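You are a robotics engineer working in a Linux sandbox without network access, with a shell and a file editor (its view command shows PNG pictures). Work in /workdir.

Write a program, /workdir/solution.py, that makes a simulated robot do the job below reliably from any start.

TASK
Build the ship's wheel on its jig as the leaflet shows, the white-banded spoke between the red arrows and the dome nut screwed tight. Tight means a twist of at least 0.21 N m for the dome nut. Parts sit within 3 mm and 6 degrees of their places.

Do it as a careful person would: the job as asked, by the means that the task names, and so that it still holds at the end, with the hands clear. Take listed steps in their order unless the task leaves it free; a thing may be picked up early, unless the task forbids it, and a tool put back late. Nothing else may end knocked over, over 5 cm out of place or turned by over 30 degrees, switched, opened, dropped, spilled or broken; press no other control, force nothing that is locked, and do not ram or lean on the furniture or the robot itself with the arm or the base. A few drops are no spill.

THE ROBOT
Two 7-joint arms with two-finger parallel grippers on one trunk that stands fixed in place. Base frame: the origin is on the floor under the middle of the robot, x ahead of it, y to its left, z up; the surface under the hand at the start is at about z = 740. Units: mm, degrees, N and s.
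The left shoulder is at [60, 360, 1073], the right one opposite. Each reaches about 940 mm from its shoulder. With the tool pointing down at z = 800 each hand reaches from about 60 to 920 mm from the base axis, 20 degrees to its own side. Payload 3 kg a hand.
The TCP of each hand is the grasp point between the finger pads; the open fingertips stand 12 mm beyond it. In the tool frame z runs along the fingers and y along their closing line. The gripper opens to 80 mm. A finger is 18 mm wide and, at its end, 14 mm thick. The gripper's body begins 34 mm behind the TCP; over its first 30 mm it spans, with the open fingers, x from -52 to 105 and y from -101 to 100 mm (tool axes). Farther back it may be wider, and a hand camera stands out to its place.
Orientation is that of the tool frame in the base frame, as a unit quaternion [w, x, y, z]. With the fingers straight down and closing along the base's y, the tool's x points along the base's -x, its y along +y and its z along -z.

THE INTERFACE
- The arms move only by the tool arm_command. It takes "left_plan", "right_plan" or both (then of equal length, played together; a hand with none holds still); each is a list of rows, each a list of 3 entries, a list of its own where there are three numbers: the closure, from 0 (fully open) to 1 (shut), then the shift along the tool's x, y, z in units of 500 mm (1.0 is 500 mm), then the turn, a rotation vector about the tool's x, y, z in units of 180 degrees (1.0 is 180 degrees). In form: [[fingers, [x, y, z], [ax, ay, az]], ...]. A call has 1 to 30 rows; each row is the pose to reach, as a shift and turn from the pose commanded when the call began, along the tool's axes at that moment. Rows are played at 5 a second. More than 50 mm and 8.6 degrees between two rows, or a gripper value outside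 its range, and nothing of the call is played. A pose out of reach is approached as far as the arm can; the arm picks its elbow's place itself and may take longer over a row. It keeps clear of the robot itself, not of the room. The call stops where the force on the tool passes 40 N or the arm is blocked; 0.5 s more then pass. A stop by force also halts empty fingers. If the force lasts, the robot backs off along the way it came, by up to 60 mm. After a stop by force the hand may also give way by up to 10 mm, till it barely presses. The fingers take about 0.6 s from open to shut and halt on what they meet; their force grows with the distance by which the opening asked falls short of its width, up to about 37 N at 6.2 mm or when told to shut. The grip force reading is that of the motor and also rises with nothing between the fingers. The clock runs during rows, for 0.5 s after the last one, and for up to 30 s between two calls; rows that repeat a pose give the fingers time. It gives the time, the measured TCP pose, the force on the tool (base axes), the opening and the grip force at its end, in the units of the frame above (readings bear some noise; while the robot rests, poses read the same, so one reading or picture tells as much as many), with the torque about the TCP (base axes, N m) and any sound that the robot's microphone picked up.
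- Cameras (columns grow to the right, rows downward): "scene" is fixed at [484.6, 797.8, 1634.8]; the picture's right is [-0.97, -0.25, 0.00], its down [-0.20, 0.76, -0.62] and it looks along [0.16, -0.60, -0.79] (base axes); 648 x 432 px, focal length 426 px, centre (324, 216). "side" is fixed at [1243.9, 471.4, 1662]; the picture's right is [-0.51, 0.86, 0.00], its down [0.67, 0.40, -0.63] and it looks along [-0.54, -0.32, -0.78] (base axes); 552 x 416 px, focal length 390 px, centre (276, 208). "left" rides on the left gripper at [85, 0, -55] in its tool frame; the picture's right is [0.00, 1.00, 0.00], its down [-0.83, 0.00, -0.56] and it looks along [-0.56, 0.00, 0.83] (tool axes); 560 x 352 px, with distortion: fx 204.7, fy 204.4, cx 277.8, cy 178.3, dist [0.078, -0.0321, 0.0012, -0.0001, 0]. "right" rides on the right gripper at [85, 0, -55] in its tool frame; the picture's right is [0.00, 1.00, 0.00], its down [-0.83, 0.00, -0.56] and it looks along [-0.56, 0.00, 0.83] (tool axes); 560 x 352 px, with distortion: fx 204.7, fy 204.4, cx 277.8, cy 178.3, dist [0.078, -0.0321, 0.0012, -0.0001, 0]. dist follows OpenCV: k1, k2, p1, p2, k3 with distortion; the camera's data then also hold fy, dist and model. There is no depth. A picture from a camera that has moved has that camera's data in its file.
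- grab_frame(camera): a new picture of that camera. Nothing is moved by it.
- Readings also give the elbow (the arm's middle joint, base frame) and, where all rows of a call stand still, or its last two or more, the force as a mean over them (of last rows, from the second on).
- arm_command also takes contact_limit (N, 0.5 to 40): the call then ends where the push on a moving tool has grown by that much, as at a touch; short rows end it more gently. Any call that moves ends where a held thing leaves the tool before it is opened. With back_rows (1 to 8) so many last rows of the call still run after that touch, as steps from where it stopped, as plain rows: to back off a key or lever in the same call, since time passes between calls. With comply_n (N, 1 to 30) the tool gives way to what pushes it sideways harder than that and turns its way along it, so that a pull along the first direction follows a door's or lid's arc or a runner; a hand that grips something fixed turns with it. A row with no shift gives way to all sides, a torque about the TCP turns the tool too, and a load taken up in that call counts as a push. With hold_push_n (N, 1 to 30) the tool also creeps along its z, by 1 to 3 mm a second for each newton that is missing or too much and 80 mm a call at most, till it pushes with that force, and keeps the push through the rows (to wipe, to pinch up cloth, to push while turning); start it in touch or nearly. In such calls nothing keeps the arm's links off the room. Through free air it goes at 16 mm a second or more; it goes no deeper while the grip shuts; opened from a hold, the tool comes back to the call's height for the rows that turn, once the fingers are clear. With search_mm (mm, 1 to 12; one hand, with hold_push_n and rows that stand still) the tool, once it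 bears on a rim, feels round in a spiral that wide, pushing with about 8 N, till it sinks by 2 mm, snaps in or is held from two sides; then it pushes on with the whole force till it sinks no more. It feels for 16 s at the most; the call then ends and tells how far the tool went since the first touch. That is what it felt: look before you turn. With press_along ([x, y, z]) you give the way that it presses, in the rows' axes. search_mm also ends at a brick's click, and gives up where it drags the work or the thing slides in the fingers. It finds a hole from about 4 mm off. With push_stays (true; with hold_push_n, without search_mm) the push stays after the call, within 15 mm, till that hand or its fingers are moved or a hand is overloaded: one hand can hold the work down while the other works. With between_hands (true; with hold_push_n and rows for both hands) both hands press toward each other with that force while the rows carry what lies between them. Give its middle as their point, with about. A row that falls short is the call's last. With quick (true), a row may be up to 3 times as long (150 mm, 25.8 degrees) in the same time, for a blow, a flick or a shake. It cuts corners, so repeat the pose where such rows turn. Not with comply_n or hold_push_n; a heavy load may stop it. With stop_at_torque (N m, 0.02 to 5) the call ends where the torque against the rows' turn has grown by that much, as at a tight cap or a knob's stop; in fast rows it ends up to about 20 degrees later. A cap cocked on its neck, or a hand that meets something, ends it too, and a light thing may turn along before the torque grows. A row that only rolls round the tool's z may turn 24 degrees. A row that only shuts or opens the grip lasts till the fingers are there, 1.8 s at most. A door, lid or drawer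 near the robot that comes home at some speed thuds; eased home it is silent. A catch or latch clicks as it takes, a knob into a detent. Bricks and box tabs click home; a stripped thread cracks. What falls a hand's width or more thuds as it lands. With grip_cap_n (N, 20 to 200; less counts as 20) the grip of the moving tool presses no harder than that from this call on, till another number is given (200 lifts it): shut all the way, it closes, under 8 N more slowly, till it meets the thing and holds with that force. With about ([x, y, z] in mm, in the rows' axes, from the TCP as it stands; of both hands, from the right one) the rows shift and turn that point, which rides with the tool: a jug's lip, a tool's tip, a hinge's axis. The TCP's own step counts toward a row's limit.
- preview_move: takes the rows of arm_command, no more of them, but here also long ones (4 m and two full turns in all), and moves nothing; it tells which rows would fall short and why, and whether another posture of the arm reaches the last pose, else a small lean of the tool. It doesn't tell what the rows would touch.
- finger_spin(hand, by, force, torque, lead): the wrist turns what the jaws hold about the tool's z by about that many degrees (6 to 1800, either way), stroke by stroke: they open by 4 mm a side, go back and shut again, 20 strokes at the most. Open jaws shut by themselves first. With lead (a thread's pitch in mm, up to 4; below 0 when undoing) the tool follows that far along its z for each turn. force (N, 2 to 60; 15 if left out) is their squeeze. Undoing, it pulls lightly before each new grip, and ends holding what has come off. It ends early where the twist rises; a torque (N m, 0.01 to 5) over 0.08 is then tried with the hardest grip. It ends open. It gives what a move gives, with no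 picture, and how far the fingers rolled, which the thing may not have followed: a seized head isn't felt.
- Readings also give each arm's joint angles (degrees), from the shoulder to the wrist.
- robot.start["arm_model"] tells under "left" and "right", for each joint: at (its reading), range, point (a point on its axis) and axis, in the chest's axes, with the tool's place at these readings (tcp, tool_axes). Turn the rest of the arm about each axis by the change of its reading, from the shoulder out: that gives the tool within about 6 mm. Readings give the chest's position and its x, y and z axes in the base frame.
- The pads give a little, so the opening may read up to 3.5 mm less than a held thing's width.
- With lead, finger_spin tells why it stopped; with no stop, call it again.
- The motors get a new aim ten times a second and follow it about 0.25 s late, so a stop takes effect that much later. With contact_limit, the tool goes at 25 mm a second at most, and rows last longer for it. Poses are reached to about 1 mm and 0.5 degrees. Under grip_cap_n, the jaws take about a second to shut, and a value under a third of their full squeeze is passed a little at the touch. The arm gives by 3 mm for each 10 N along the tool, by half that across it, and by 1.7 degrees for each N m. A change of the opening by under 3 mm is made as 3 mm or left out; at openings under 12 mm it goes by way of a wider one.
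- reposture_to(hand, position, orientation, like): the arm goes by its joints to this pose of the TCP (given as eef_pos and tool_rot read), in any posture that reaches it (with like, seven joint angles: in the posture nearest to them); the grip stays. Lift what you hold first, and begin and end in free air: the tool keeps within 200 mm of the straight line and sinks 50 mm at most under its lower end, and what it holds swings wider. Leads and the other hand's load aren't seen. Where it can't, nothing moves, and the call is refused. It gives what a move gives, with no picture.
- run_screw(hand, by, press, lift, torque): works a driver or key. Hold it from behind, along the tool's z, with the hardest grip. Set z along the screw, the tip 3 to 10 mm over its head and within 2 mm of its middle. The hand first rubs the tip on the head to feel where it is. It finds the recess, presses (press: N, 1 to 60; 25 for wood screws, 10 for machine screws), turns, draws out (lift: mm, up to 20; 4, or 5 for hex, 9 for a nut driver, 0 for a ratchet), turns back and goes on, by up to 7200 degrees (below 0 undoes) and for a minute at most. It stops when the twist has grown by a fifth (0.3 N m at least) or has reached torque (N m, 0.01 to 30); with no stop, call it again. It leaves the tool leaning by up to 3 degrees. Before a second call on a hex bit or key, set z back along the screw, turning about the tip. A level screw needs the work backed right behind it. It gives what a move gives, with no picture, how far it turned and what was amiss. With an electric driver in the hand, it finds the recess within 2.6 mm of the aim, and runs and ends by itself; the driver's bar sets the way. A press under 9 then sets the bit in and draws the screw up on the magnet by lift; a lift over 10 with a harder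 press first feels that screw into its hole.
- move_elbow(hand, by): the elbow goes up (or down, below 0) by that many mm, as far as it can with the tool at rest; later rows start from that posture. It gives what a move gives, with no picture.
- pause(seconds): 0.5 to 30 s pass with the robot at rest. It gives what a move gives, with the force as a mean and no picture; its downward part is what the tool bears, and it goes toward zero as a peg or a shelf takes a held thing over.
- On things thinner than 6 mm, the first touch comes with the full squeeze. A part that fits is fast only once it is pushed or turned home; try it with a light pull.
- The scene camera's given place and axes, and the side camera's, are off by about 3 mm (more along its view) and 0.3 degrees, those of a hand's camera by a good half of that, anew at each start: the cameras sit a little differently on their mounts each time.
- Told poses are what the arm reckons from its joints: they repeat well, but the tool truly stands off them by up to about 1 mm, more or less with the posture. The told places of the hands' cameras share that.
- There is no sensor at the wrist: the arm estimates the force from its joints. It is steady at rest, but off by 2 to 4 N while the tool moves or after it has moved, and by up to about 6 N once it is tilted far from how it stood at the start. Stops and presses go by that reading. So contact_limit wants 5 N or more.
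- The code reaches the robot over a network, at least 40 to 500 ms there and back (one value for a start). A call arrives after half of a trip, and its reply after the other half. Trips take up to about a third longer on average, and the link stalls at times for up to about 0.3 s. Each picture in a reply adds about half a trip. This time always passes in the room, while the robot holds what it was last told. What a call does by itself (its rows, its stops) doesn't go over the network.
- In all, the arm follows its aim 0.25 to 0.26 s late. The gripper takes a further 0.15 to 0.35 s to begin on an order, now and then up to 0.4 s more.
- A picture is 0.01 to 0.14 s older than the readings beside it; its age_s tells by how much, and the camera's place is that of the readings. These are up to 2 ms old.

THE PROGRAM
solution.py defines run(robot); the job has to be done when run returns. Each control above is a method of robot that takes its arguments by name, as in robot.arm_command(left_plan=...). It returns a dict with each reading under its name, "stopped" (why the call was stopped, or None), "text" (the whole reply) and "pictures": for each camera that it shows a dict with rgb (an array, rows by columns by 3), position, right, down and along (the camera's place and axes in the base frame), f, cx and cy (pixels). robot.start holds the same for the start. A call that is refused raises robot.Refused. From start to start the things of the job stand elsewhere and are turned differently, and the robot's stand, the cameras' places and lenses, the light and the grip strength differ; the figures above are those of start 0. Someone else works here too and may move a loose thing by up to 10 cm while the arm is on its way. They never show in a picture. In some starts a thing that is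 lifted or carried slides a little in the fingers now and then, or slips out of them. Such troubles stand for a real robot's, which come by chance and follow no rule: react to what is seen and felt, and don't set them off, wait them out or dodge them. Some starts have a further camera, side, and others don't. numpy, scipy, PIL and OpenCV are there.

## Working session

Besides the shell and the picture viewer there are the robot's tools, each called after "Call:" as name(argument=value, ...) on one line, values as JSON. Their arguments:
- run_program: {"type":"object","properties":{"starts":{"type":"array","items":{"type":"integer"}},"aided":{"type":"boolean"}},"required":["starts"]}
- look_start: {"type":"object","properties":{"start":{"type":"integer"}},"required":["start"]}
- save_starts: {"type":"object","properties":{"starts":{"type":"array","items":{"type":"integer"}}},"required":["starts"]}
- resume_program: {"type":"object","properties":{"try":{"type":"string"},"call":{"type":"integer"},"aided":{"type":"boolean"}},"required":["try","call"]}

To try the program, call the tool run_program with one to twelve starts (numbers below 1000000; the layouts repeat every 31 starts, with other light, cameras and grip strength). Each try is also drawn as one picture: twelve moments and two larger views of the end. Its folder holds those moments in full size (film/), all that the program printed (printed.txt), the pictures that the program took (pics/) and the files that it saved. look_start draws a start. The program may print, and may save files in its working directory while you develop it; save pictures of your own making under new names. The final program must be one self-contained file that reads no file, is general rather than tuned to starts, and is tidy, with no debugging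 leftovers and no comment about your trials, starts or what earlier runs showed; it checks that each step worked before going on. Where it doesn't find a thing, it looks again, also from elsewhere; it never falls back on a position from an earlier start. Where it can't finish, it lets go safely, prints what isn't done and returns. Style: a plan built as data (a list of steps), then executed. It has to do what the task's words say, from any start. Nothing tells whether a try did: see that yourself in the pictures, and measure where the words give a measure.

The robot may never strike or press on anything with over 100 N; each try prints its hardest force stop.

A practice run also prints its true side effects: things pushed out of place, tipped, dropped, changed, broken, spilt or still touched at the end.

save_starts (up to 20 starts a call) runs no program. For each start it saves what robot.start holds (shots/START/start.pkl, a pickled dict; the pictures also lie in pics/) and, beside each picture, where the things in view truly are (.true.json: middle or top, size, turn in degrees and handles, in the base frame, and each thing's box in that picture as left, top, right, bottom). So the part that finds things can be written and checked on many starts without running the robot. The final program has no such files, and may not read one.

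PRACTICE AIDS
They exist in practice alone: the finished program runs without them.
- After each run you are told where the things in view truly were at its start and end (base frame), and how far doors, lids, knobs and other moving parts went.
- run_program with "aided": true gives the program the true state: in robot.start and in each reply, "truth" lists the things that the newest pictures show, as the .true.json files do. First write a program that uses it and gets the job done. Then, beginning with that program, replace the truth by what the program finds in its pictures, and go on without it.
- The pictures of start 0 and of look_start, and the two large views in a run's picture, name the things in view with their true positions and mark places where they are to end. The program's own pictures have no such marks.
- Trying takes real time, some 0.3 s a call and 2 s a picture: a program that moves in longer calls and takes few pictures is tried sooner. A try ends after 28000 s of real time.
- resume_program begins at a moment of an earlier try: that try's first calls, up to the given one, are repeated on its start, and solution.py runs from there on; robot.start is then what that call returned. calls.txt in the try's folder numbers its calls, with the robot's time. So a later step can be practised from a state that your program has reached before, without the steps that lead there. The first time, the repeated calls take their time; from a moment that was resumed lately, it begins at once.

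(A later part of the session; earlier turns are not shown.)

Call:
run_program(starts=[644,645,646,647,648,649,650,651,652,653,654,655])

```text
start 644: the program ran to its end; ended at 1079 s after 486 calls; force stops 0; side effects: none; picture: runs/053_start644/film.png
truly, at the start (base frame, mm): wheel hub middle [797.0, -178.0, 758.0], turned 122.0 degrees; wheel spoke middle [730.0, 414.0, 751.0], turned 90.0 degrees; rim segment middle [493.0, -154.0, 750.0], turned -42.0 degrees; wheel spoke middle [591.0, 390.0, 751.0], turned -89.0 degrees; rim segment middle [499.0, -265.0, 750.0], turned 2.0 degrees; king spoke middle [639.0, 414.0, 751.0], turned 90.0 degrees; rim segment middle [578.0, -176.0, 750.0], turned 3.0 degrees; wheel spoke middle [847.0, 330.0, 751.0], turned 104.0 degrees; rim segment middle [576.0, -341.0, 750.0], turned 11.0 degrees; wheel spoke middle [494.0, 391.0, 751.0], turned -80.0 degrees; rim segment middle [639.0, -153.0, 750.0], turned 6.0 degrees; wheel spoke middle [681.0, 394.0, 751.0], turned -91.0 degrees; rim segment middle [700.0, -299.0, 750.0], turned -13.0 degrees; wheel spoke middle [781.0, 330.0, 751.0], turned -93.0 degrees; rim segment middle [702.0, -150.0, 750.0], turned -5.0 degrees; wheel spoke middle [548.0, 414.0, 751.0], turned 90.0 degrees
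truly, at the end (base frame, mm): wheel hub middle [685.0, 70.0, 770.0], turned -180.0 degrees; wheel spoke middle [684.0, 174.0, 763.0], turned 90.0 degrees; rim segment middle [730.0, -39.0, 762.0], turned -67.0 degrees; wheel spoke middle [612.0, -3.0, 763.0], turned -135.0 degrees; rim segment middle [640.0, 179.0, 762.0], turned 113.0 degrees; king spoke middle [789.0, 70.0, 763.0], turned 0.0 degrees; rim segment middle [793.0, 116.0, 762.0], turned 23.0 degrees; wheel spoke middle [612.0, 143.0, 763.0], turned 135.0 degrees; rim segment middle [577.0, 25.0, 762.0], turned -158.0 degrees; wheel spoke middle [685.0, -34.0, 763.0], turned -90.0 degrees; rim segment middle [794.0, 25.0, 762.0], turned -23.0 degrees; wheel spoke middle [581.0, 70.0, 763.0], turned 180.0 degrees; rim segment middle [576.0, 114.0, 762.0], turned 158.0 degrees; wheel spoke middle [759.0, -3.0, 763.0], turned -45.0 degrees; rim segment middle [640.0, -38.0, 762.0], turned -113.0 degrees; wheel spoke middle [758.0, 144.0, 763.0], turned 45.0 degrees
seat the white-banded spoke at 0 degrees: the white-banded spoke is not seen in its place
seat the segment at 22.5 degrees: the segment slipped out of the fingers
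seat the cap: the cap slipped out of the fingers

start 645: the program ran to its end; ended at 829 s after 397 calls; force stops 0; side effects: none; picture: runs/053_start645/film.png
truly, at the start (base frame, mm): wheel hub middle [591.0, -202.0, 758.0], turned 177.0 degrees; wheel spoke middle [585.0, 400.0, 751.0], turned 88.0 degrees; rim segment middle [487.0, -330.0, 750.0], turned -1.0 degrees; wheel spoke middle [450.0, 387.0, 751.0], turned -89.0 degrees; rim segment middle [357.0, -268.0, 750.0], turned 98.0 degrees; king spoke middle [492.0, 403.0, 751.0], turned 90.0 degrees; rim segment middle [390.0, -188.0, 750.0], turned 26.0 degrees; wheel spoke middle [736.0, 437.0, 751.0], turned 107.0 degrees; rim segment middle [617.0, -411.0, 750.0], turned -14.0 degrees; wheel spoke middle [350.0, 334.0, 751.0], turned -94.0 degrees; rim segment middle [699.0, -186.0, 750.0], turned 81.0 degrees; wheel spoke middle [537.0, 395.0, 751.0], turned -93.0 degrees; rim segment middle [543.0, -312.0, 750.0], turned 0.0 degrees; wheel spoke middle [649.0, 403.0, 751.0], turned -86.0 degrees; rim segment middle [482.0, -202.0, 750.0], turned 8.0 degrees; wheel spoke middle [395.0, 455.0, 751.0], turned 89.0 degrees
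truly, at the end (base frame, mm): wheel hub middle [535.0, 70.0, 770.0], turned -180.0 degrees; wheel spoke middle [609.0, 143.0, 763.0], turned 45.0 degrees; rim segment middle [580.0, 178.0, 762.0], turned 67.0 degrees; wheel spoke middle [462.0, -4.0, 763.0], turned -135.0 degrees; rim segment middle [427.0, 25.0, 762.0], turned -157.0 degrees; king spoke middle [639.0, 70.0, 763.0], turned 0.0 degrees; rim segment middle [490.0, -39.0, 762.0], turned -112.0 degrees; wheel spoke middle [608.0, -4.0, 763.0], turned -45.0 degrees; rim segment middle [643.0, 114.0, 762.0], turned 22.0 degrees; wheel spoke middle [535.0, -34.0, 763.0], turned -90.0 degrees; rim segment middle [427.0, 114.0, 762.0], turned 158.0 degrees; wheel spoke middle [432.0, 69.0, 763.0], turned -180.0 degrees; rim segment middle [491.0, 179.0, 762.0], turned 112.0 degrees; wheel spoke middle [462.0, 143.0, 763.0], turned 135.0 degrees; rim segment middle [579.0, -39.0, 762.0], turned -68.0 degrees; wheel spoke middle [536.0, 173.0, 763.0], turned 90.0 degrees

start 646: the program ran to its end; ended at 1016 s after 440 calls; force stops 0; side effects: none; picture: runs/053_start646/film.png
truly, at the start (base frame, mm): wheel hub middle [724.0, -128.0, 758.0], turned -5.0 degrees; wheel spoke middle [736.0, 476.0, 751.0], turned 89.0 degrees; rim segment middle [490.0, -111.0, 750.0], turned 6.0 degrees; wheel spoke middle [590.0, 420.0, 751.0], turned -89.0 degrees; rim segment middle [508.0, -269.0, 750.0], turned -58.0 degrees; king spoke middle [640.0, 501.0, 751.0], turned 88.0 degrees; rim segment middle [552.0, -164.0, 750.0], turned -6.0 degrees; wheel spoke middle [853.0, 481.0, 751.0], turned 94.0 degrees; rim segment middle [628.0, -381.0, 750.0], turned -80.0 degrees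; wheel spoke middle [498.0, 390.0, 751.0], turned -92.0 degrees; rim segment middle [628.0, -92.0, 750.0], turned -19.0 degrees; wheel spoke middle [688.0, 418.0, 751.0], turned -87.0 degrees; rim segment middle [825.0, -175.0, 750.0], turned 166.0 degrees; wheel spoke middle [776.0, 439.0, 751.0], turned -90.0 degrees; rim segment middle [617.0, -298.0, 750.0], turned 122.0 degrees; wheel spoke middle [547.0, 430.0, 751.0], turned 89.0 degrees
truly, at the end (base frame, mm): wheel hub middle [685.0, 120.0, 770.0], turned 0.0 degrees; wheel spoke middle [758.0, 193.0, 763.0], turned 45.0 degrees; rim segment middle [729.0, 229.0, 762.0], turned 68.0 degrees; wheel spoke middle [684.0, 17.0, 763.0], turned -90.0 degrees; rim segment middle [729.0, 12.0, 762.0], turned -68.0 degrees; king spoke middle [788.0, 120.0, 763.0], turned 0.0 degrees; rim segment middle [793.0, 165.0, 762.0], turned 22.0 degrees; wheel spoke middle [612.0, 193.0, 763.0], turned 135.0 degrees; rim segment middle [640.0, 12.0, 762.0], turned -113.0 degrees; wheel spoke middle [612.0, 47.0, 763.0], turned -135.0 degrees; rim segment middle [793.0, 75.0, 762.0], turned -22.0 degrees; wheel spoke middle [758.0, 46.0, 763.0], turned -45.0 degrees; rim segment middle [577.0, 75.0, 762.0], turned -158.0 degrees; wheel spoke middle [582.0, 119.0, 763.0], turned 180.0 degrees; rim segment middle [577.0, 164.0, 762.0], turned 158.0 degrees; wheel spoke middle [684.0, 224.0, 763.0], turned 90.0 degrees

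start 647: the program ran to its end; ended at 1105 s after 476 calls; force stops 0; side effects: none; picture: runs/053_start647/film.png
truly, at the start (base frame, mm): wheel hub middle [846.0, -92.0, 758.0], turned -88.0 degrees; wheel spoke middle [727.0, 467.0, 751.0], turned 94.0 degrees; rim segment middle [566.0, -122.0, 750.0], turned -159.0 degrees; wheel spoke middle [593.0, 436.0, 751.0], turned -90.0 degrees; rim segment middle [505.0, -218.0, 750.0], turned 103.0 degrees; king spoke middle [638.0, 428.0, 751.0], turned 93.0 degrees; rim segment middle [488.0, 80.0, 750.0], turned 156.0 degrees; wheel spoke middle [823.0, 444.0, 751.0], turned 85.0 degrees; rim segment middle [480.0, -100.0, 750.0], turned -163.0 degrees; wheel spoke middle [502.0, 415.0, 751.0], turned -87.0 degrees; rim segment middle [632.0, -125.0, 750.0], turned -1.0 degrees; wheel spoke middle [684.0, 436.0, 751.0], turned -90.0 degrees; rim segment middle [583.0, -252.0, 750.0], turned 180.0 degrees; wheel spoke middle [775.0, 410.0, 751.0], turned -91.0 degrees; rim segment middle [747.0, -148.0, 750.0], turned -143.0 degrees; wheel spoke middle [551.0, 445.0, 751.0], turned 90.0 degrees
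truly, at the end (base frame, mm): wheel hub middle [685.0, 120.0, 770.0], turned -90.0 degrees; wheel spoke middle [612.0, 193.0, 763.0], turned 135.0 degrees; rim segment middle [793.0, 74.0, 762.0], turned -22.0 degrees; wheel spoke middle [612.0, 46.0, 763.0], turned -135.0 degrees; rim segment middle [577.0, 164.0, 762.0], turned 157.0 degrees; king spoke middle [788.0, 120.0, 763.0], turned 0.0 degrees; rim segment middle [730.0, 228.0, 762.0], turned 67.0 degrees; wheel spoke middle [758.0, 193.0, 763.0], turned 45.0 degrees; rim segment middle [641.0, 228.0, 762.0], turned 113.0 degrees; wheel spoke middle [685.0, 17.0, 763.0], turned -90.0 degrees; rim segment middle [793.0, 165.0, 762.0], turned 22.0 degrees; wheel spoke middle [582.0, 120.0, 763.0], turned -180.0 degrees; rim segment middle [577.0, 74.0, 762.0], turned -157.0 degrees; wheel spoke middle [758.0, 46.0, 763.0], turned -45.0 degrees; rim segment middle [641.0, 11.0, 762.0], turned -112.0 degrees; wheel spoke middle [685.0, 224.0, 763.0], turned 90.0 degrees
seat the white-banded spoke at 0 degrees: the white-banded spoke slipped out of the fingers
seat the white-banded spoke at 0 degrees: the fingers did not get hold of the white-banded spoke
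seat the spoke at 180 degrees: the segment slipped out of the fingers

start 648: the program ran to its end; ended at 1051 s after 446 calls; force stops 0; side effects: none; picture: runs/053_start648/film.png
truly, at the start (base frame, mm): wheel hub middle [688.0, -155.0, 758.0], turned -90.0 degrees; wheel spoke middle [530.0, 464.0, 751.0], turned 90.0 degrees; rim segment middle [326.0, -130.0, 750.0], turned -31.0 degrees; wheel spoke middle [397.0, 450.0, 751.0], turned -91.0 degrees; rim segment middle [506.0, -386.0, 750.0], turned 138.0 degrees; king spoke middle [440.0, 453.0, 751.0], turned 90.0 degrees; rim segment middle [407.0, -375.0, 750.0], turned -123.0 degrees; wheel spoke middle [655.0, 503.0, 751.0], turned 86.0 degrees; rim segment middle [349.0, -289.0, 750.0], turned -80.0 degrees; wheel spoke middle [305.0, 453.0, 751.0], turned -86.0 degrees; rim segment middle [395.0, -133.0, 750.0], turned -4.0 degrees; wheel spoke middle [481.0, 451.0, 751.0], turned -92.0 degrees; rim segment middle [433.0, -271.0, 750.0], turned 7.0 degrees; wheel spoke middle [596.0, 481.0, 751.0], turned -97.0 degrees; rim segment middle [584.0, -138.0, 750.0], turned -13.0 degrees; wheel spoke middle [348.0, 464.0, 751.0], turned 90.0 degrees
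truly, at the end (base frame, mm): wheel hub middle [485.0, 120.0, 770.0], turned -90.0 degrees; wheel spoke middle [485.0, 223.0, 763.0], turned 90.0 degrees; rim segment middle [529.0, 228.0, 762.0], turned 68.0 degrees; wheel spoke middle [381.0, 120.0, 763.0], turned 180.0 degrees; rim segment middle [376.0, 75.0, 762.0], turned -157.0 degrees; king spoke middle [588.0, 119.0, 763.0], turned 0.0 degrees; rim segment middle [440.0, 13.0, 762.0], turned -112.0 degrees; wheel spoke middle [558.0, 193.0, 763.0], turned 45.0 degrees; rim segment middle [529.0, 12.0, 762.0], turned -68.0 degrees; wheel spoke middle [411.0, 47.0, 763.0], turned -135.0 degrees; rim segment middle [377.0, 164.0, 762.0], turned 157.0 degrees; wheel spoke middle [484.0, 17.0, 763.0], turned -90.0 degrees; rim segment middle [593.0, 75.0, 762.0], turned -23.0 degrees; wheel spoke middle [412.0, 193.0, 763.0], turned 135.0 degrees; rim segment middle [440.0, 228.0, 762.0], turned 112.0 degrees; wheel spoke middle [557.0, 47.0, 763.0], turned -45.0 degrees
seat the spoke at 135 degrees: the spoke slipped out of the fingers
seat the spoke at 225 degrees: the spoke is no longer where it was

start 649: the program ran to its end; ended at 831 s after 398 calls; force stops 0; side effects: none; picture: runs/053_start649/film.png
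truly, at the start (base frame, mm): wheel hub middle [684.0, -86.0, 758.0], turned 84.0 degrees; wheel spoke middle [578.0, 446.0, 751.0], turned 89.0 degrees; rim segment middle [352.0, -195.0, 750.0], turned -10.0 degrees; wheel spoke middle [443.0, 402.0, 751.0], turned -87.0 degrees; rim segment middle [354.0, -315.0, 750.0], turned -13.0 degrees; king spoke middle [494.0, 408.0, 751.0], turned 88.0 degrees; rim segment middle [462.0, -219.0, 750.0], turned -120.0 degrees; wheel spoke middle [722.0, 363.0, 751.0], turned 93.0 degrees; rim segment middle [549.0, -332.0, 750.0], turned 20.0 degrees; wheel spoke middle [352.0, 430.0, 751.0], turned -95.0 degrees; rim segment middle [642.0, -397.0, 750.0], turned -49.0 degrees; wheel spoke middle [535.0, 409.0, 751.0], turned -91.0 degrees; rim segment middle [432.0, -318.0, 750.0], turned 0.0 degrees; wheel spoke middle [663.0, 324.0, 751.0], turned -87.0 degrees; rim segment middle [554.0, -218.0, 750.0], turned 9.0 degrees; wheel spoke middle [397.0, 414.0, 751.0], turned 90.0 degrees
truly, at the end (base frame, mm): wheel hub middle [535.0, 70.0, 770.0], turned 90.0 degrees; wheel spoke middle [609.0, 143.0, 763.0], turned 45.0 degrees; rim segment middle [579.0, -39.0, 762.0], turned -68.0 degrees; wheel spoke middle [462.0, -4.0, 763.0], turned -135.0 degrees; rim segment middle [490.0, -38.0, 762.0], turned -113.0 degrees; king spoke middle [639.0, 69.0, 763.0], turned 0.0 degrees; rim segment middle [427.0, 24.0, 762.0], turned -158.0 degrees; wheel spoke middle [608.0, -4.0, 763.0], turned -45.0 degrees; rim segment middle [581.0, 178.0, 762.0], turned 67.0 degrees; wheel spoke middle [462.0, 143.0, 763.0], turned 135.0 degrees; rim segment middle [644.0, 24.0, 762.0], turned -23.0 degrees; wheel spoke middle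 [432.0, 69.0, 763.0], turned -180.0 degrees; rim segment middle [491.0, 178.0, 762.0], turned 112.0 degrees; wheel spoke middle [535.0, -34.0, 763.0], turned -90.0 degrees; rim segment middle [643.0, 114.0, 762.0], turned 22.0 degrees; wheel spoke middle [536.0, 173.0, 763.0], turned 90.0 degrees

start 650: the program ran to its end; ended at 1217 s after 469 calls; force stops 0; side effects: none; picture: runs/053_start650/film.png
truly, at the start (base frame, mm): wheel hub middle [708.0, -92.0, 758.0], turned 114.0 degrees; wheel spoke middle [625.0, 430.0, 751.0], turned 88.0 degrees; rim segment middle [400.0, -157.0, 750.0], turned 12.0 degrees; wheel spoke middle [493.0, 436.0, 751.0], turned -90.0 degrees; rim segment middle [406.0, -300.0, 750.0], turned -4.0 degrees; king spoke middle [537.0, 463.0, 751.0], turned 94.0 degrees; rim segment middle [471.0, -122.0, 750.0], turned 2.0 degrees; wheel spoke middle [759.0, 438.0, 751.0], turned 85.0 degrees; rim segment middle [512.0, -265.0, 750.0], turned -6.0 degrees; wheel spoke middle [389.0, 433.0, 751.0], turned -88.0 degrees; rim segment middle [533.0, -133.0, 750.0], turned 10.0 degrees; wheel spoke middle [584.0, 436.0, 751.0], turned -90.0 degrees; rim segment middle [611.0, -381.0, 750.0], turned -68.0 degrees; wheel spoke middle [689.0, 378.0, 751.0], turned -102.0 degrees; rim segment middle [606.0, -156.0, 750.0], turned 158.0 degrees; wheel spoke middle [452.0, 416.0, 751.0], turned 88.0 degrees
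truly, at the end (base frame, mm): wheel hub middle [585.0, 120.0, 770.0], turned 90.0 degrees; wheel spoke middle [585.0, 17.0, 763.0], turned -90.0 degrees; rim segment middle [540.0, 228.0, 762.0], turned 113.0 degrees; wheel spoke middle [511.0, 47.0, 763.0], turned -135.0 degrees; rim segment middle [540.0, 12.0, 762.0], turned -112.0 degrees; king spoke middle [689.0, 120.0, 763.0], turned 0.0 degrees; rim segment middle [693.0, 165.0, 762.0], turned 23.0 degrees; wheel spoke middle [584.0, 224.0, 763.0], turned 90.0 degrees; rim segment middle [692.0, 75.0, 762.0], turned -23.0 degrees; wheel spoke middle [512.0, 193.0, 763.0], turned 135.0 degrees; rim segment middle [629.0, 229.0, 762.0], turned 68.0 degrees; wheel spoke middle [658.0, 194.0, 763.0], turned 45.0 degrees; rim segment middle [629.0, 12.0, 762.0], turned -67.0 degrees; wheel spoke middle [481.0, 120.0, 763.0], turned 180.0 degrees; rim segment middle [477.0, 165.0, 762.0], turned 157.0 degrees; wheel spoke middle [657.0, 47.0, 763.0], turned -45.0 degrees
seat the spoke at 45 degrees: the spoke slipped out of the fingers
seat the spoke at 135 degrees: the spoke slipped out of the fingers
start the dome nut: the dome nut is no longer where it was

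start 651: the program ran to its end; ended at 888 s after 409 calls; force stops 0; side effects: none; picture: runs/053_start651/film.png
truly, at the start (base frame, mm): wheel hub middle [791.0, -94.0, 758.0], turned 5.0 degrees; wheel spoke middle [732.0, 451.0, 751.0], turned 89.0 degrees; rim segment middle [502.0, -222.0, 750.0], turned 164.0 degrees; wheel spoke middle [593.0, 385.0, 751.0], turned -94.0 degrees; rim segment middle [623.0, -427.0, 750.0], turned 56.0 degrees; king spoke middle [642.0, 489.0, 751.0], turned 90.0 degrees; rim segment middle [563.0, -113.0, 750.0], turned -3.0 degrees; wheel spoke middle [851.0, 463.0, 751.0], turned -113.0 degrees; rim segment middle [576.0, -231.0, 750.0], turned 11.0 degrees; wheel spoke middle [488.0, 432.0, 751.0], turned -86.0 degrees; rim segment middle [503.0, -30.0, 750.0], turned -11.0 degrees; wheel spoke middle [688.0, 439.0, 751.0], turned -90.0 degrees; rim segment middle [635.0, -270.0, 750.0], turned -4.0 degrees; wheel spoke middle [775.0, 435.0, 751.0], turned -90.0 degrees; rim segment middle [676.0, -156.0, 750.0], turned -3.0 degrees; wheel spoke middle [548.0, 464.0, 751.0], turned 90.0 degrees
truly, at the end (base frame, mm): wheel hub middle [685.0, 120.0, 770.0], turned 0.0 degrees; wheel spoke middle [685.0, 224.0, 763.0], turned 90.0 degrees; rim segment middle [577.0, 75.0, 762.0], turned -158.0 degrees; wheel spoke middle [582.0, 119.0, 763.0], turned -180.0 degrees; rim segment middle [576.0, 164.0, 762.0], turned 158.0 degrees; king spoke middle [789.0, 120.0, 763.0], turned 0.0 degrees; rim segment middle [729.0, 228.0, 762.0], turned 67.0 degrees; wheel spoke middle [611.0, 47.0, 763.0], turned -135.0 degrees; rim segment middle [640.0, 228.0, 762.0], turned 113.0 degrees;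 wheel spoke middle [685.0, 16.0, 763.0], turned -90.0 degrees; rim segment middle [793.0, 165.0, 762.0], turned 23.0 degrees; wheel spoke middle [612.0, 193.0, 763.0], turned 135.0 degrees; rim segment middle [640.0, 12.0, 762.0], turned -113.0 degrees; wheel spoke middle [758.0, 46.0, 763.0], turned -45.0 degrees; rim segment middle [793.0, 75.0, 762.0], turned -23.0 degrees; wheel spoke middle [758.0, 193.0, 763.0], turned 45.0 degrees
seat the segment at 157.5 degrees: the segment is no longer where it was

start 652: the program ran to its end; ended at 972 s after 423 calls; force stops 0; side effects: none; picture: runs/053_start652/film.png
truly, at the start (base frame, mm): wheel hub middle [677.0, -119.0, 758.0], turned -173.0 degrees; wheel spoke middle [587.0, 451.0, 751.0], turned 89.0 degrees; rim segment middle [335.0, -183.0, 750.0], turned 5.0 degrees; wheel spoke middle [443.0, 386.0, 751.0], turned -90.0 degrees; rim segment middle [406.0, -304.0, 750.0], turned 0.0 degrees; king spoke middle [488.0, 411.0, 751.0], turned 88.0 degrees; rim segment middle [488.0, -168.0, 750.0], turned -5.0 degrees; wheel spoke middle [719.0, 410.0, 751.0], turned 120.0 degrees; rim segment middle [435.0, -440.0, 750.0], turned -152.0 degrees; wheel spoke middle [342.0, 400.0, 751.0], turned -88.0 degrees; rim segment middle [577.0, -243.0, 750.0], turned 53.0 degrees; wheel spoke middle [541.0, 378.0, 751.0], turned -87.0 degrees; rim segment middle [486.0, -306.0, 750.0], turned -3.0 degrees; wheel spoke middle [625.0, 386.0, 751.0], turned -90.0 degrees; rim segment middle [804.0, -205.0, 750.0], turned -51.0 degrees; wheel spoke middle [398.0, 426.0, 751.0], turned 87.0 degrees
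truly, at the end (base frame, mm): wheel hub middle [535.0, 70.0, 770.0], turned -180.0 degrees; wheel spoke middle [608.0, 142.0, 763.0], turned 45.0 degrees; rim segment middle [490.0, 177.0, 762.0], turned 112.0 degrees; wheel spoke middle [535.0, -33.0, 763.0], turned -90.0 degrees; rim segment middle [579.0, 177.0, 762.0], turned 68.0 degrees; king spoke middle [638.0, 70.0, 763.0], turned 0.0 degrees; rim segment middle [643.0, 25.0, 762.0], turned -23.0 degrees; wheel spoke middle [535.0, 172.0, 763.0], turned 90.0 degrees; rim segment middle [490.0, -38.0, 762.0], turned -112.0 degrees; wheel spoke middle [461.0, 143.0, 763.0], turned 135.0 degrees; rim segment middle [427.0, 114.0, 762.0], turned 158.0 degrees; wheel spoke middle [462.0, -3.0, 763.0], turned -135.0 degrees; rim segment middle [643.0, 115.0, 762.0], turned 22.0 degrees; wheel spoke middle [431.0, 69.0, 763.0], turned 180.0 degrees; rim segment middle [579.0, -38.0, 762.0], turned -68.0 degrees; wheel spoke middle [608.0, -3.0, 763.0], turned -45.0 degrees
seat the hub: the fingers did not get hold of the hub

start 653: the program ran to its end; ended at 997 s after 438 calls; force stops 0; side effects: none; picture: runs/053_start653/film.png
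truly, at the start (base frame, mm): wheel hub middle [757.0, -158.0, 758.0], turned 10.0 degrees; wheel spoke middle [681.0, 399.0, 751.0], turned 85.0 degrees; rim segment middle [459.0, -160.0, 750.0], turned -9.0 degrees; wheel spoke middle [543.0, 386.0, 751.0], turned -90.0 degrees; rim segment middle [441.0, -267.0, 750.0], turned -11.0 degrees; king spoke middle [587.0, 396.0, 751.0], turned 90.0 degrees; rim segment middle [529.0, -159.0, 750.0], turned 2.0 degrees; wheel spoke middle [857.0, 340.0, 751.0], turned 125.0 degrees; rim segment middle [504.0, -316.0, 750.0], turned 11.0 degrees; wheel spoke middle [446.0, 287.0, 751.0], turned -84.0 degrees; rim segment middle [588.0, -171.0, 750.0], turned -2.0 degrees; wheel spoke middle [634.0, 386.0, 751.0], turned -90.0 degrees; rim segment middle [589.0, -343.0, 750.0], turned 5.0 degrees; wheel spoke middle [741.0, 377.0, 751.0], turned -88.0 degrees; rim segment middle [656.0, -204.0, 750.0], turned 20.0 degrees; wheel spoke middle [498.0, 414.0, 751.0], turned 90.0 degrees
truly, at the end (base frame, mm): wheel hub middle [635.0, 70.0, 770.0], turned 0.0 degrees; wheel spoke middle [708.0, 144.0, 763.0], turned 45.0 degrees; rim segment middle [743.0, 25.0, 762.0], turned -22.0 degrees; wheel spoke middle [562.0, -3.0, 763.0], turned -135.0 degrees; rim segment middle [679.0, -38.0, 762.0], turned -68.0 degrees; king spoke middle [738.0, 70.0, 763.0], turned 0.0 degrees; rim segment middle [679.0, 179.0, 762.0], turned 67.0 degrees; wheel spoke middle [561.0, 143.0, 763.0], turned 135.0 degrees; rim segment middle [527.0, 25.0, 762.0], turned -157.0 degrees; wheel spoke middle [635.0, -33.0, 763.0], turned -90.0 degrees; rim segment middle [742.0, 116.0, 762.0], turned 22.0 degrees; wheel spoke middle [532.0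, 69.0, 763.0], turned -180.0 degrees; rim segment middle [590.0, 179.0, 762.0], turned 112.0 degrees; wheel spoke middle [708.0, -4.0, 763.0], turned -45.0 degrees; rim segment middle [527.0, 114.0, 762.0], turned 159.0 degrees; wheel spoke middle [634.0, 174.0, 763.0], turned 90.0 degrees
seat the white-banded spoke at 0 degrees: the white-banded spoke cannot be made out in the fingers
seat the spoke at 45 degrees: the spoke slipped out of the fingers

start 654: the program ran to its end; ended at 1122 s after 542 calls; force stops 0; side effects: none; picture: runs/053_start654/film.png
truly, at the start (base frame, mm): wheel hub middle [708.0, -45.0, 758.0], turned 150.0 degrees; wheel spoke middle [636.0, 471.0, 751.0], turned 91.0 degrees; rim segment middle [391.0, -156.0, 750.0], turned -3.0 degrees; wheel spoke middle [492.0, 392.0, 751.0], turned -88.0 degrees; rim segment middle [401.0, -285.0, 750.0], turned 7.0 degrees; king spoke middle [537.0, 448.0, 751.0], turned 93.0 degrees; rim segment middle [453.0, -176.0, 750.0], turned -1.0 degrees; wheel spoke middle [731.0, 491.0, 751.0], turned 81.0 degrees; rim segment middle [519.0, -276.0, 750.0], turned 14.0 degrees; wheel spoke middle [387.0, 423.0, 751.0], turned -96.0 degrees; rim segment middle [528.0, -169.0, 750.0], turned -18.0 degrees; wheel spoke middle [584.0, 436.0, 751.0], turned -90.0 degrees; rim segment middle [661.0, -181.0, 750.0], turned -28.0 degrees; wheel spoke middle [675.0, 436.0, 751.0], turned -90.0 degrees; rim segment middle [850.0, -173.0, 750.0], turned 145.0 degrees; wheel spoke middle [446.0, 479.0, 751.0], turned 88.0 degrees
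truly, at the end (base frame, mm): wheel hub middle [585.0, 120.0, 770.0], turned 180.0 degrees; wheel spoke middle [658.0, 46.0, 763.0], turned -45.0 degrees; rim segment middle [540.0, 229.0, 762.0], turned 113.0 degrees; wheel spoke middle [585.0, 17.0, 763.0], turned -90.0 degrees; rim segment middle [539.0, 12.0, 762.0], turned -113.0 degrees; king spoke middle [688.0, 120.0, 763.0], turned 0.0 degrees; rim segment middle [630.0, 229.0, 762.0], turned 67.0 degrees; wheel spoke middle [585.0, 224.0, 763.0], turned 90.0 degrees; rim segment middle [693.0, 75.0, 762.0], turned -23.0 degrees; wheel spoke middle [483.0, 120.0, 763.0], turned -180.0 degrees; rim segment middle [693.0, 166.0, 762.0], turned 22.0 degrees; wheel spoke middle [511.0, 47.0, 763.0], turned -135.0 degrees; rim segment middle [629.0, 11.0, 762.0], turned -68.0 degrees; wheel spoke middle [512.0, 193.0, 763.0], turned 135.0 degrees; rim segment middle [477.0, 75.0, 762.0], turned -158.0 degrees; wheel spoke middle [658.0, 194.0, 763.0], turned 45.0 degrees
seat the white-banded spoke at 0 degrees: the white-banded spoke slipped out of the fingers
seat the spoke at 90 degrees: the spoke slipped out of the fingers
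seat the spoke at 180 degrees: the spoke slipped out of the fingers
seat the spoke at 270 degrees: the spoke slipped out of the fingers
seat the spoke at 45 degrees: the spoke slipped out of the fingers
seat the segment at 247.5 degrees: the segment slipped out of the fingers

start 655: the program ran to its end; ended at 1161 s after 504 calls; force stops 0; side effects: none; picture: runs/053_start655/film.png
truly, at the start (base frame, mm): wheel hub middle [842.0, -160.0, 758.0], turned -33.0 degrees; wheel spoke middle [730.0, 414.0, 751.0], turned 90.0 degrees; rim segment middle [504.0, -160.0, 750.0], turned -166.0 degrees; wheel spoke middle [589.0, 420.0, 751.0], turned -92.0 degrees; rim segment middle [505.0, -269.0, 750.0], turned 14.0 degrees; king spoke middle [636.0, 450.0, 751.0], turned 89.0 degrees; rim segment middle [618.0, -158.0, 750.0], turned 168.0 degrees; wheel spoke middle [867.0, 338.0, 751.0], turned 74.0 degrees; rim segment middle [575.0, -322.0, 750.0], turned 177.0 degrees; wheel spoke middle [487.0, 353.0, 751.0], turned -96.0 degrees; rim segment middle [655.0, -293.0, 750.0], turned -53.0 degrees; wheel spoke middle [686.0, 371.0, 751.0], turned -90.0 degrees; rim segment middle [690.0, -417.0, 750.0], turned -142.0 degrees; wheel spoke middle [791.0, 311.0, 751.0], turned -95.0 degrees; rim segment middle [684.0, -161.0, 750.0], turned -13.0 degrees; wheel spoke middle [542.0, 413.0, 751.0], turned 89.0 degrees
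truly, at the end (base frame, mm): wheel hub middle [685.0, 70.0, 770.0], turned 0.0 degrees; wheel spoke middle [686.0, 174.0, 763.0], turned 90.0 degrees; rim segment middle [793.0, 115.0, 762.0], turned 22.0 degrees; wheel spoke middle [612.0, 143.0, 763.0], turned 135.0 degrees; rim segment middle [641.0, 179.0, 762.0], turned 112.0 degrees; king spoke middle [788.0, 70.0, 763.0], turned 0.0 degrees; rim segment middle [731.0, 179.0, 762.0], turned 67.0 degrees; wheel spoke middle [758.0, -3.0, 763.0], turned -45.0 degrees; rim segment middle [577.0, 25.0, 762.0], turned -156.0 degrees; wheel spoke middle [612.0, -4.0, 763.0], turned -135.0 degrees; rim segment middle [730.0, -38.0, 762.0], turned -68.0 degrees; wheel spoke middle [581.0, 70.0, 763.0], turned -180.0 degrees; rim segment middle [641.0, -38.0, 762.0], turned -112.0 degrees; wheel spoke middle [686.0, -33.0, 763.0], turned -90.0 degrees; rim segment middle [793.0, 26.0, 762.0], turned -22.0 degrees; wheel spoke middle [759.0, 143.0, 763.0], turned 45.0 degrees
seat the hub: the hub slipped out of the fingers
seat the segment at 22.5 degrees: the segment is no longer where it was
seat the segment at 247.5 degrees: the segment slipped out of the fingers
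```

```bash
cd /workdir && ls runs/053_start644 runs/053_start644/film && ls runs/053_start644/pics | tail -8 && python3 - <<'EOF'
import glob,cv2,numpy as np
tiles=[]
for d in sorted(glob.glob('runs/053_*')):
    p=sorted(glob.glob(d+'/pics/*.png'))[-2]
    im=cv2.imread(p)
    im=cv2.resize(im[20:300,100:460],None,fx=1.15,fy=1.15,interpolation=cv2.INTER_CUBIC)
    cv2.putText(im,d[-3:],(5,20),0,.7,(0,255,255),2)
    tiles.append(im)
cv2.imwrite('v/end053.png',np.vstack([np.hstack(tiles[i:i+4]) for i in range(0,12,4)]))
EOF
```

```text
runs/053_start644:
calls.txt
film
film.png
pics
printed.txt
solution.py

runs/053_start644/film:
00_0s.png
01_30s.png
02_76s.png
03_117s.png
04_167s.png
05_242s.png
06_337s.png
07_468s.png
08_647s.png
09_760s.png
10_915s.png
11_1079s.png
533_right.json
533_right.png
536_left.json
536_left.png
538_left.json
538_left.png
540_left.json
540_left.png
```

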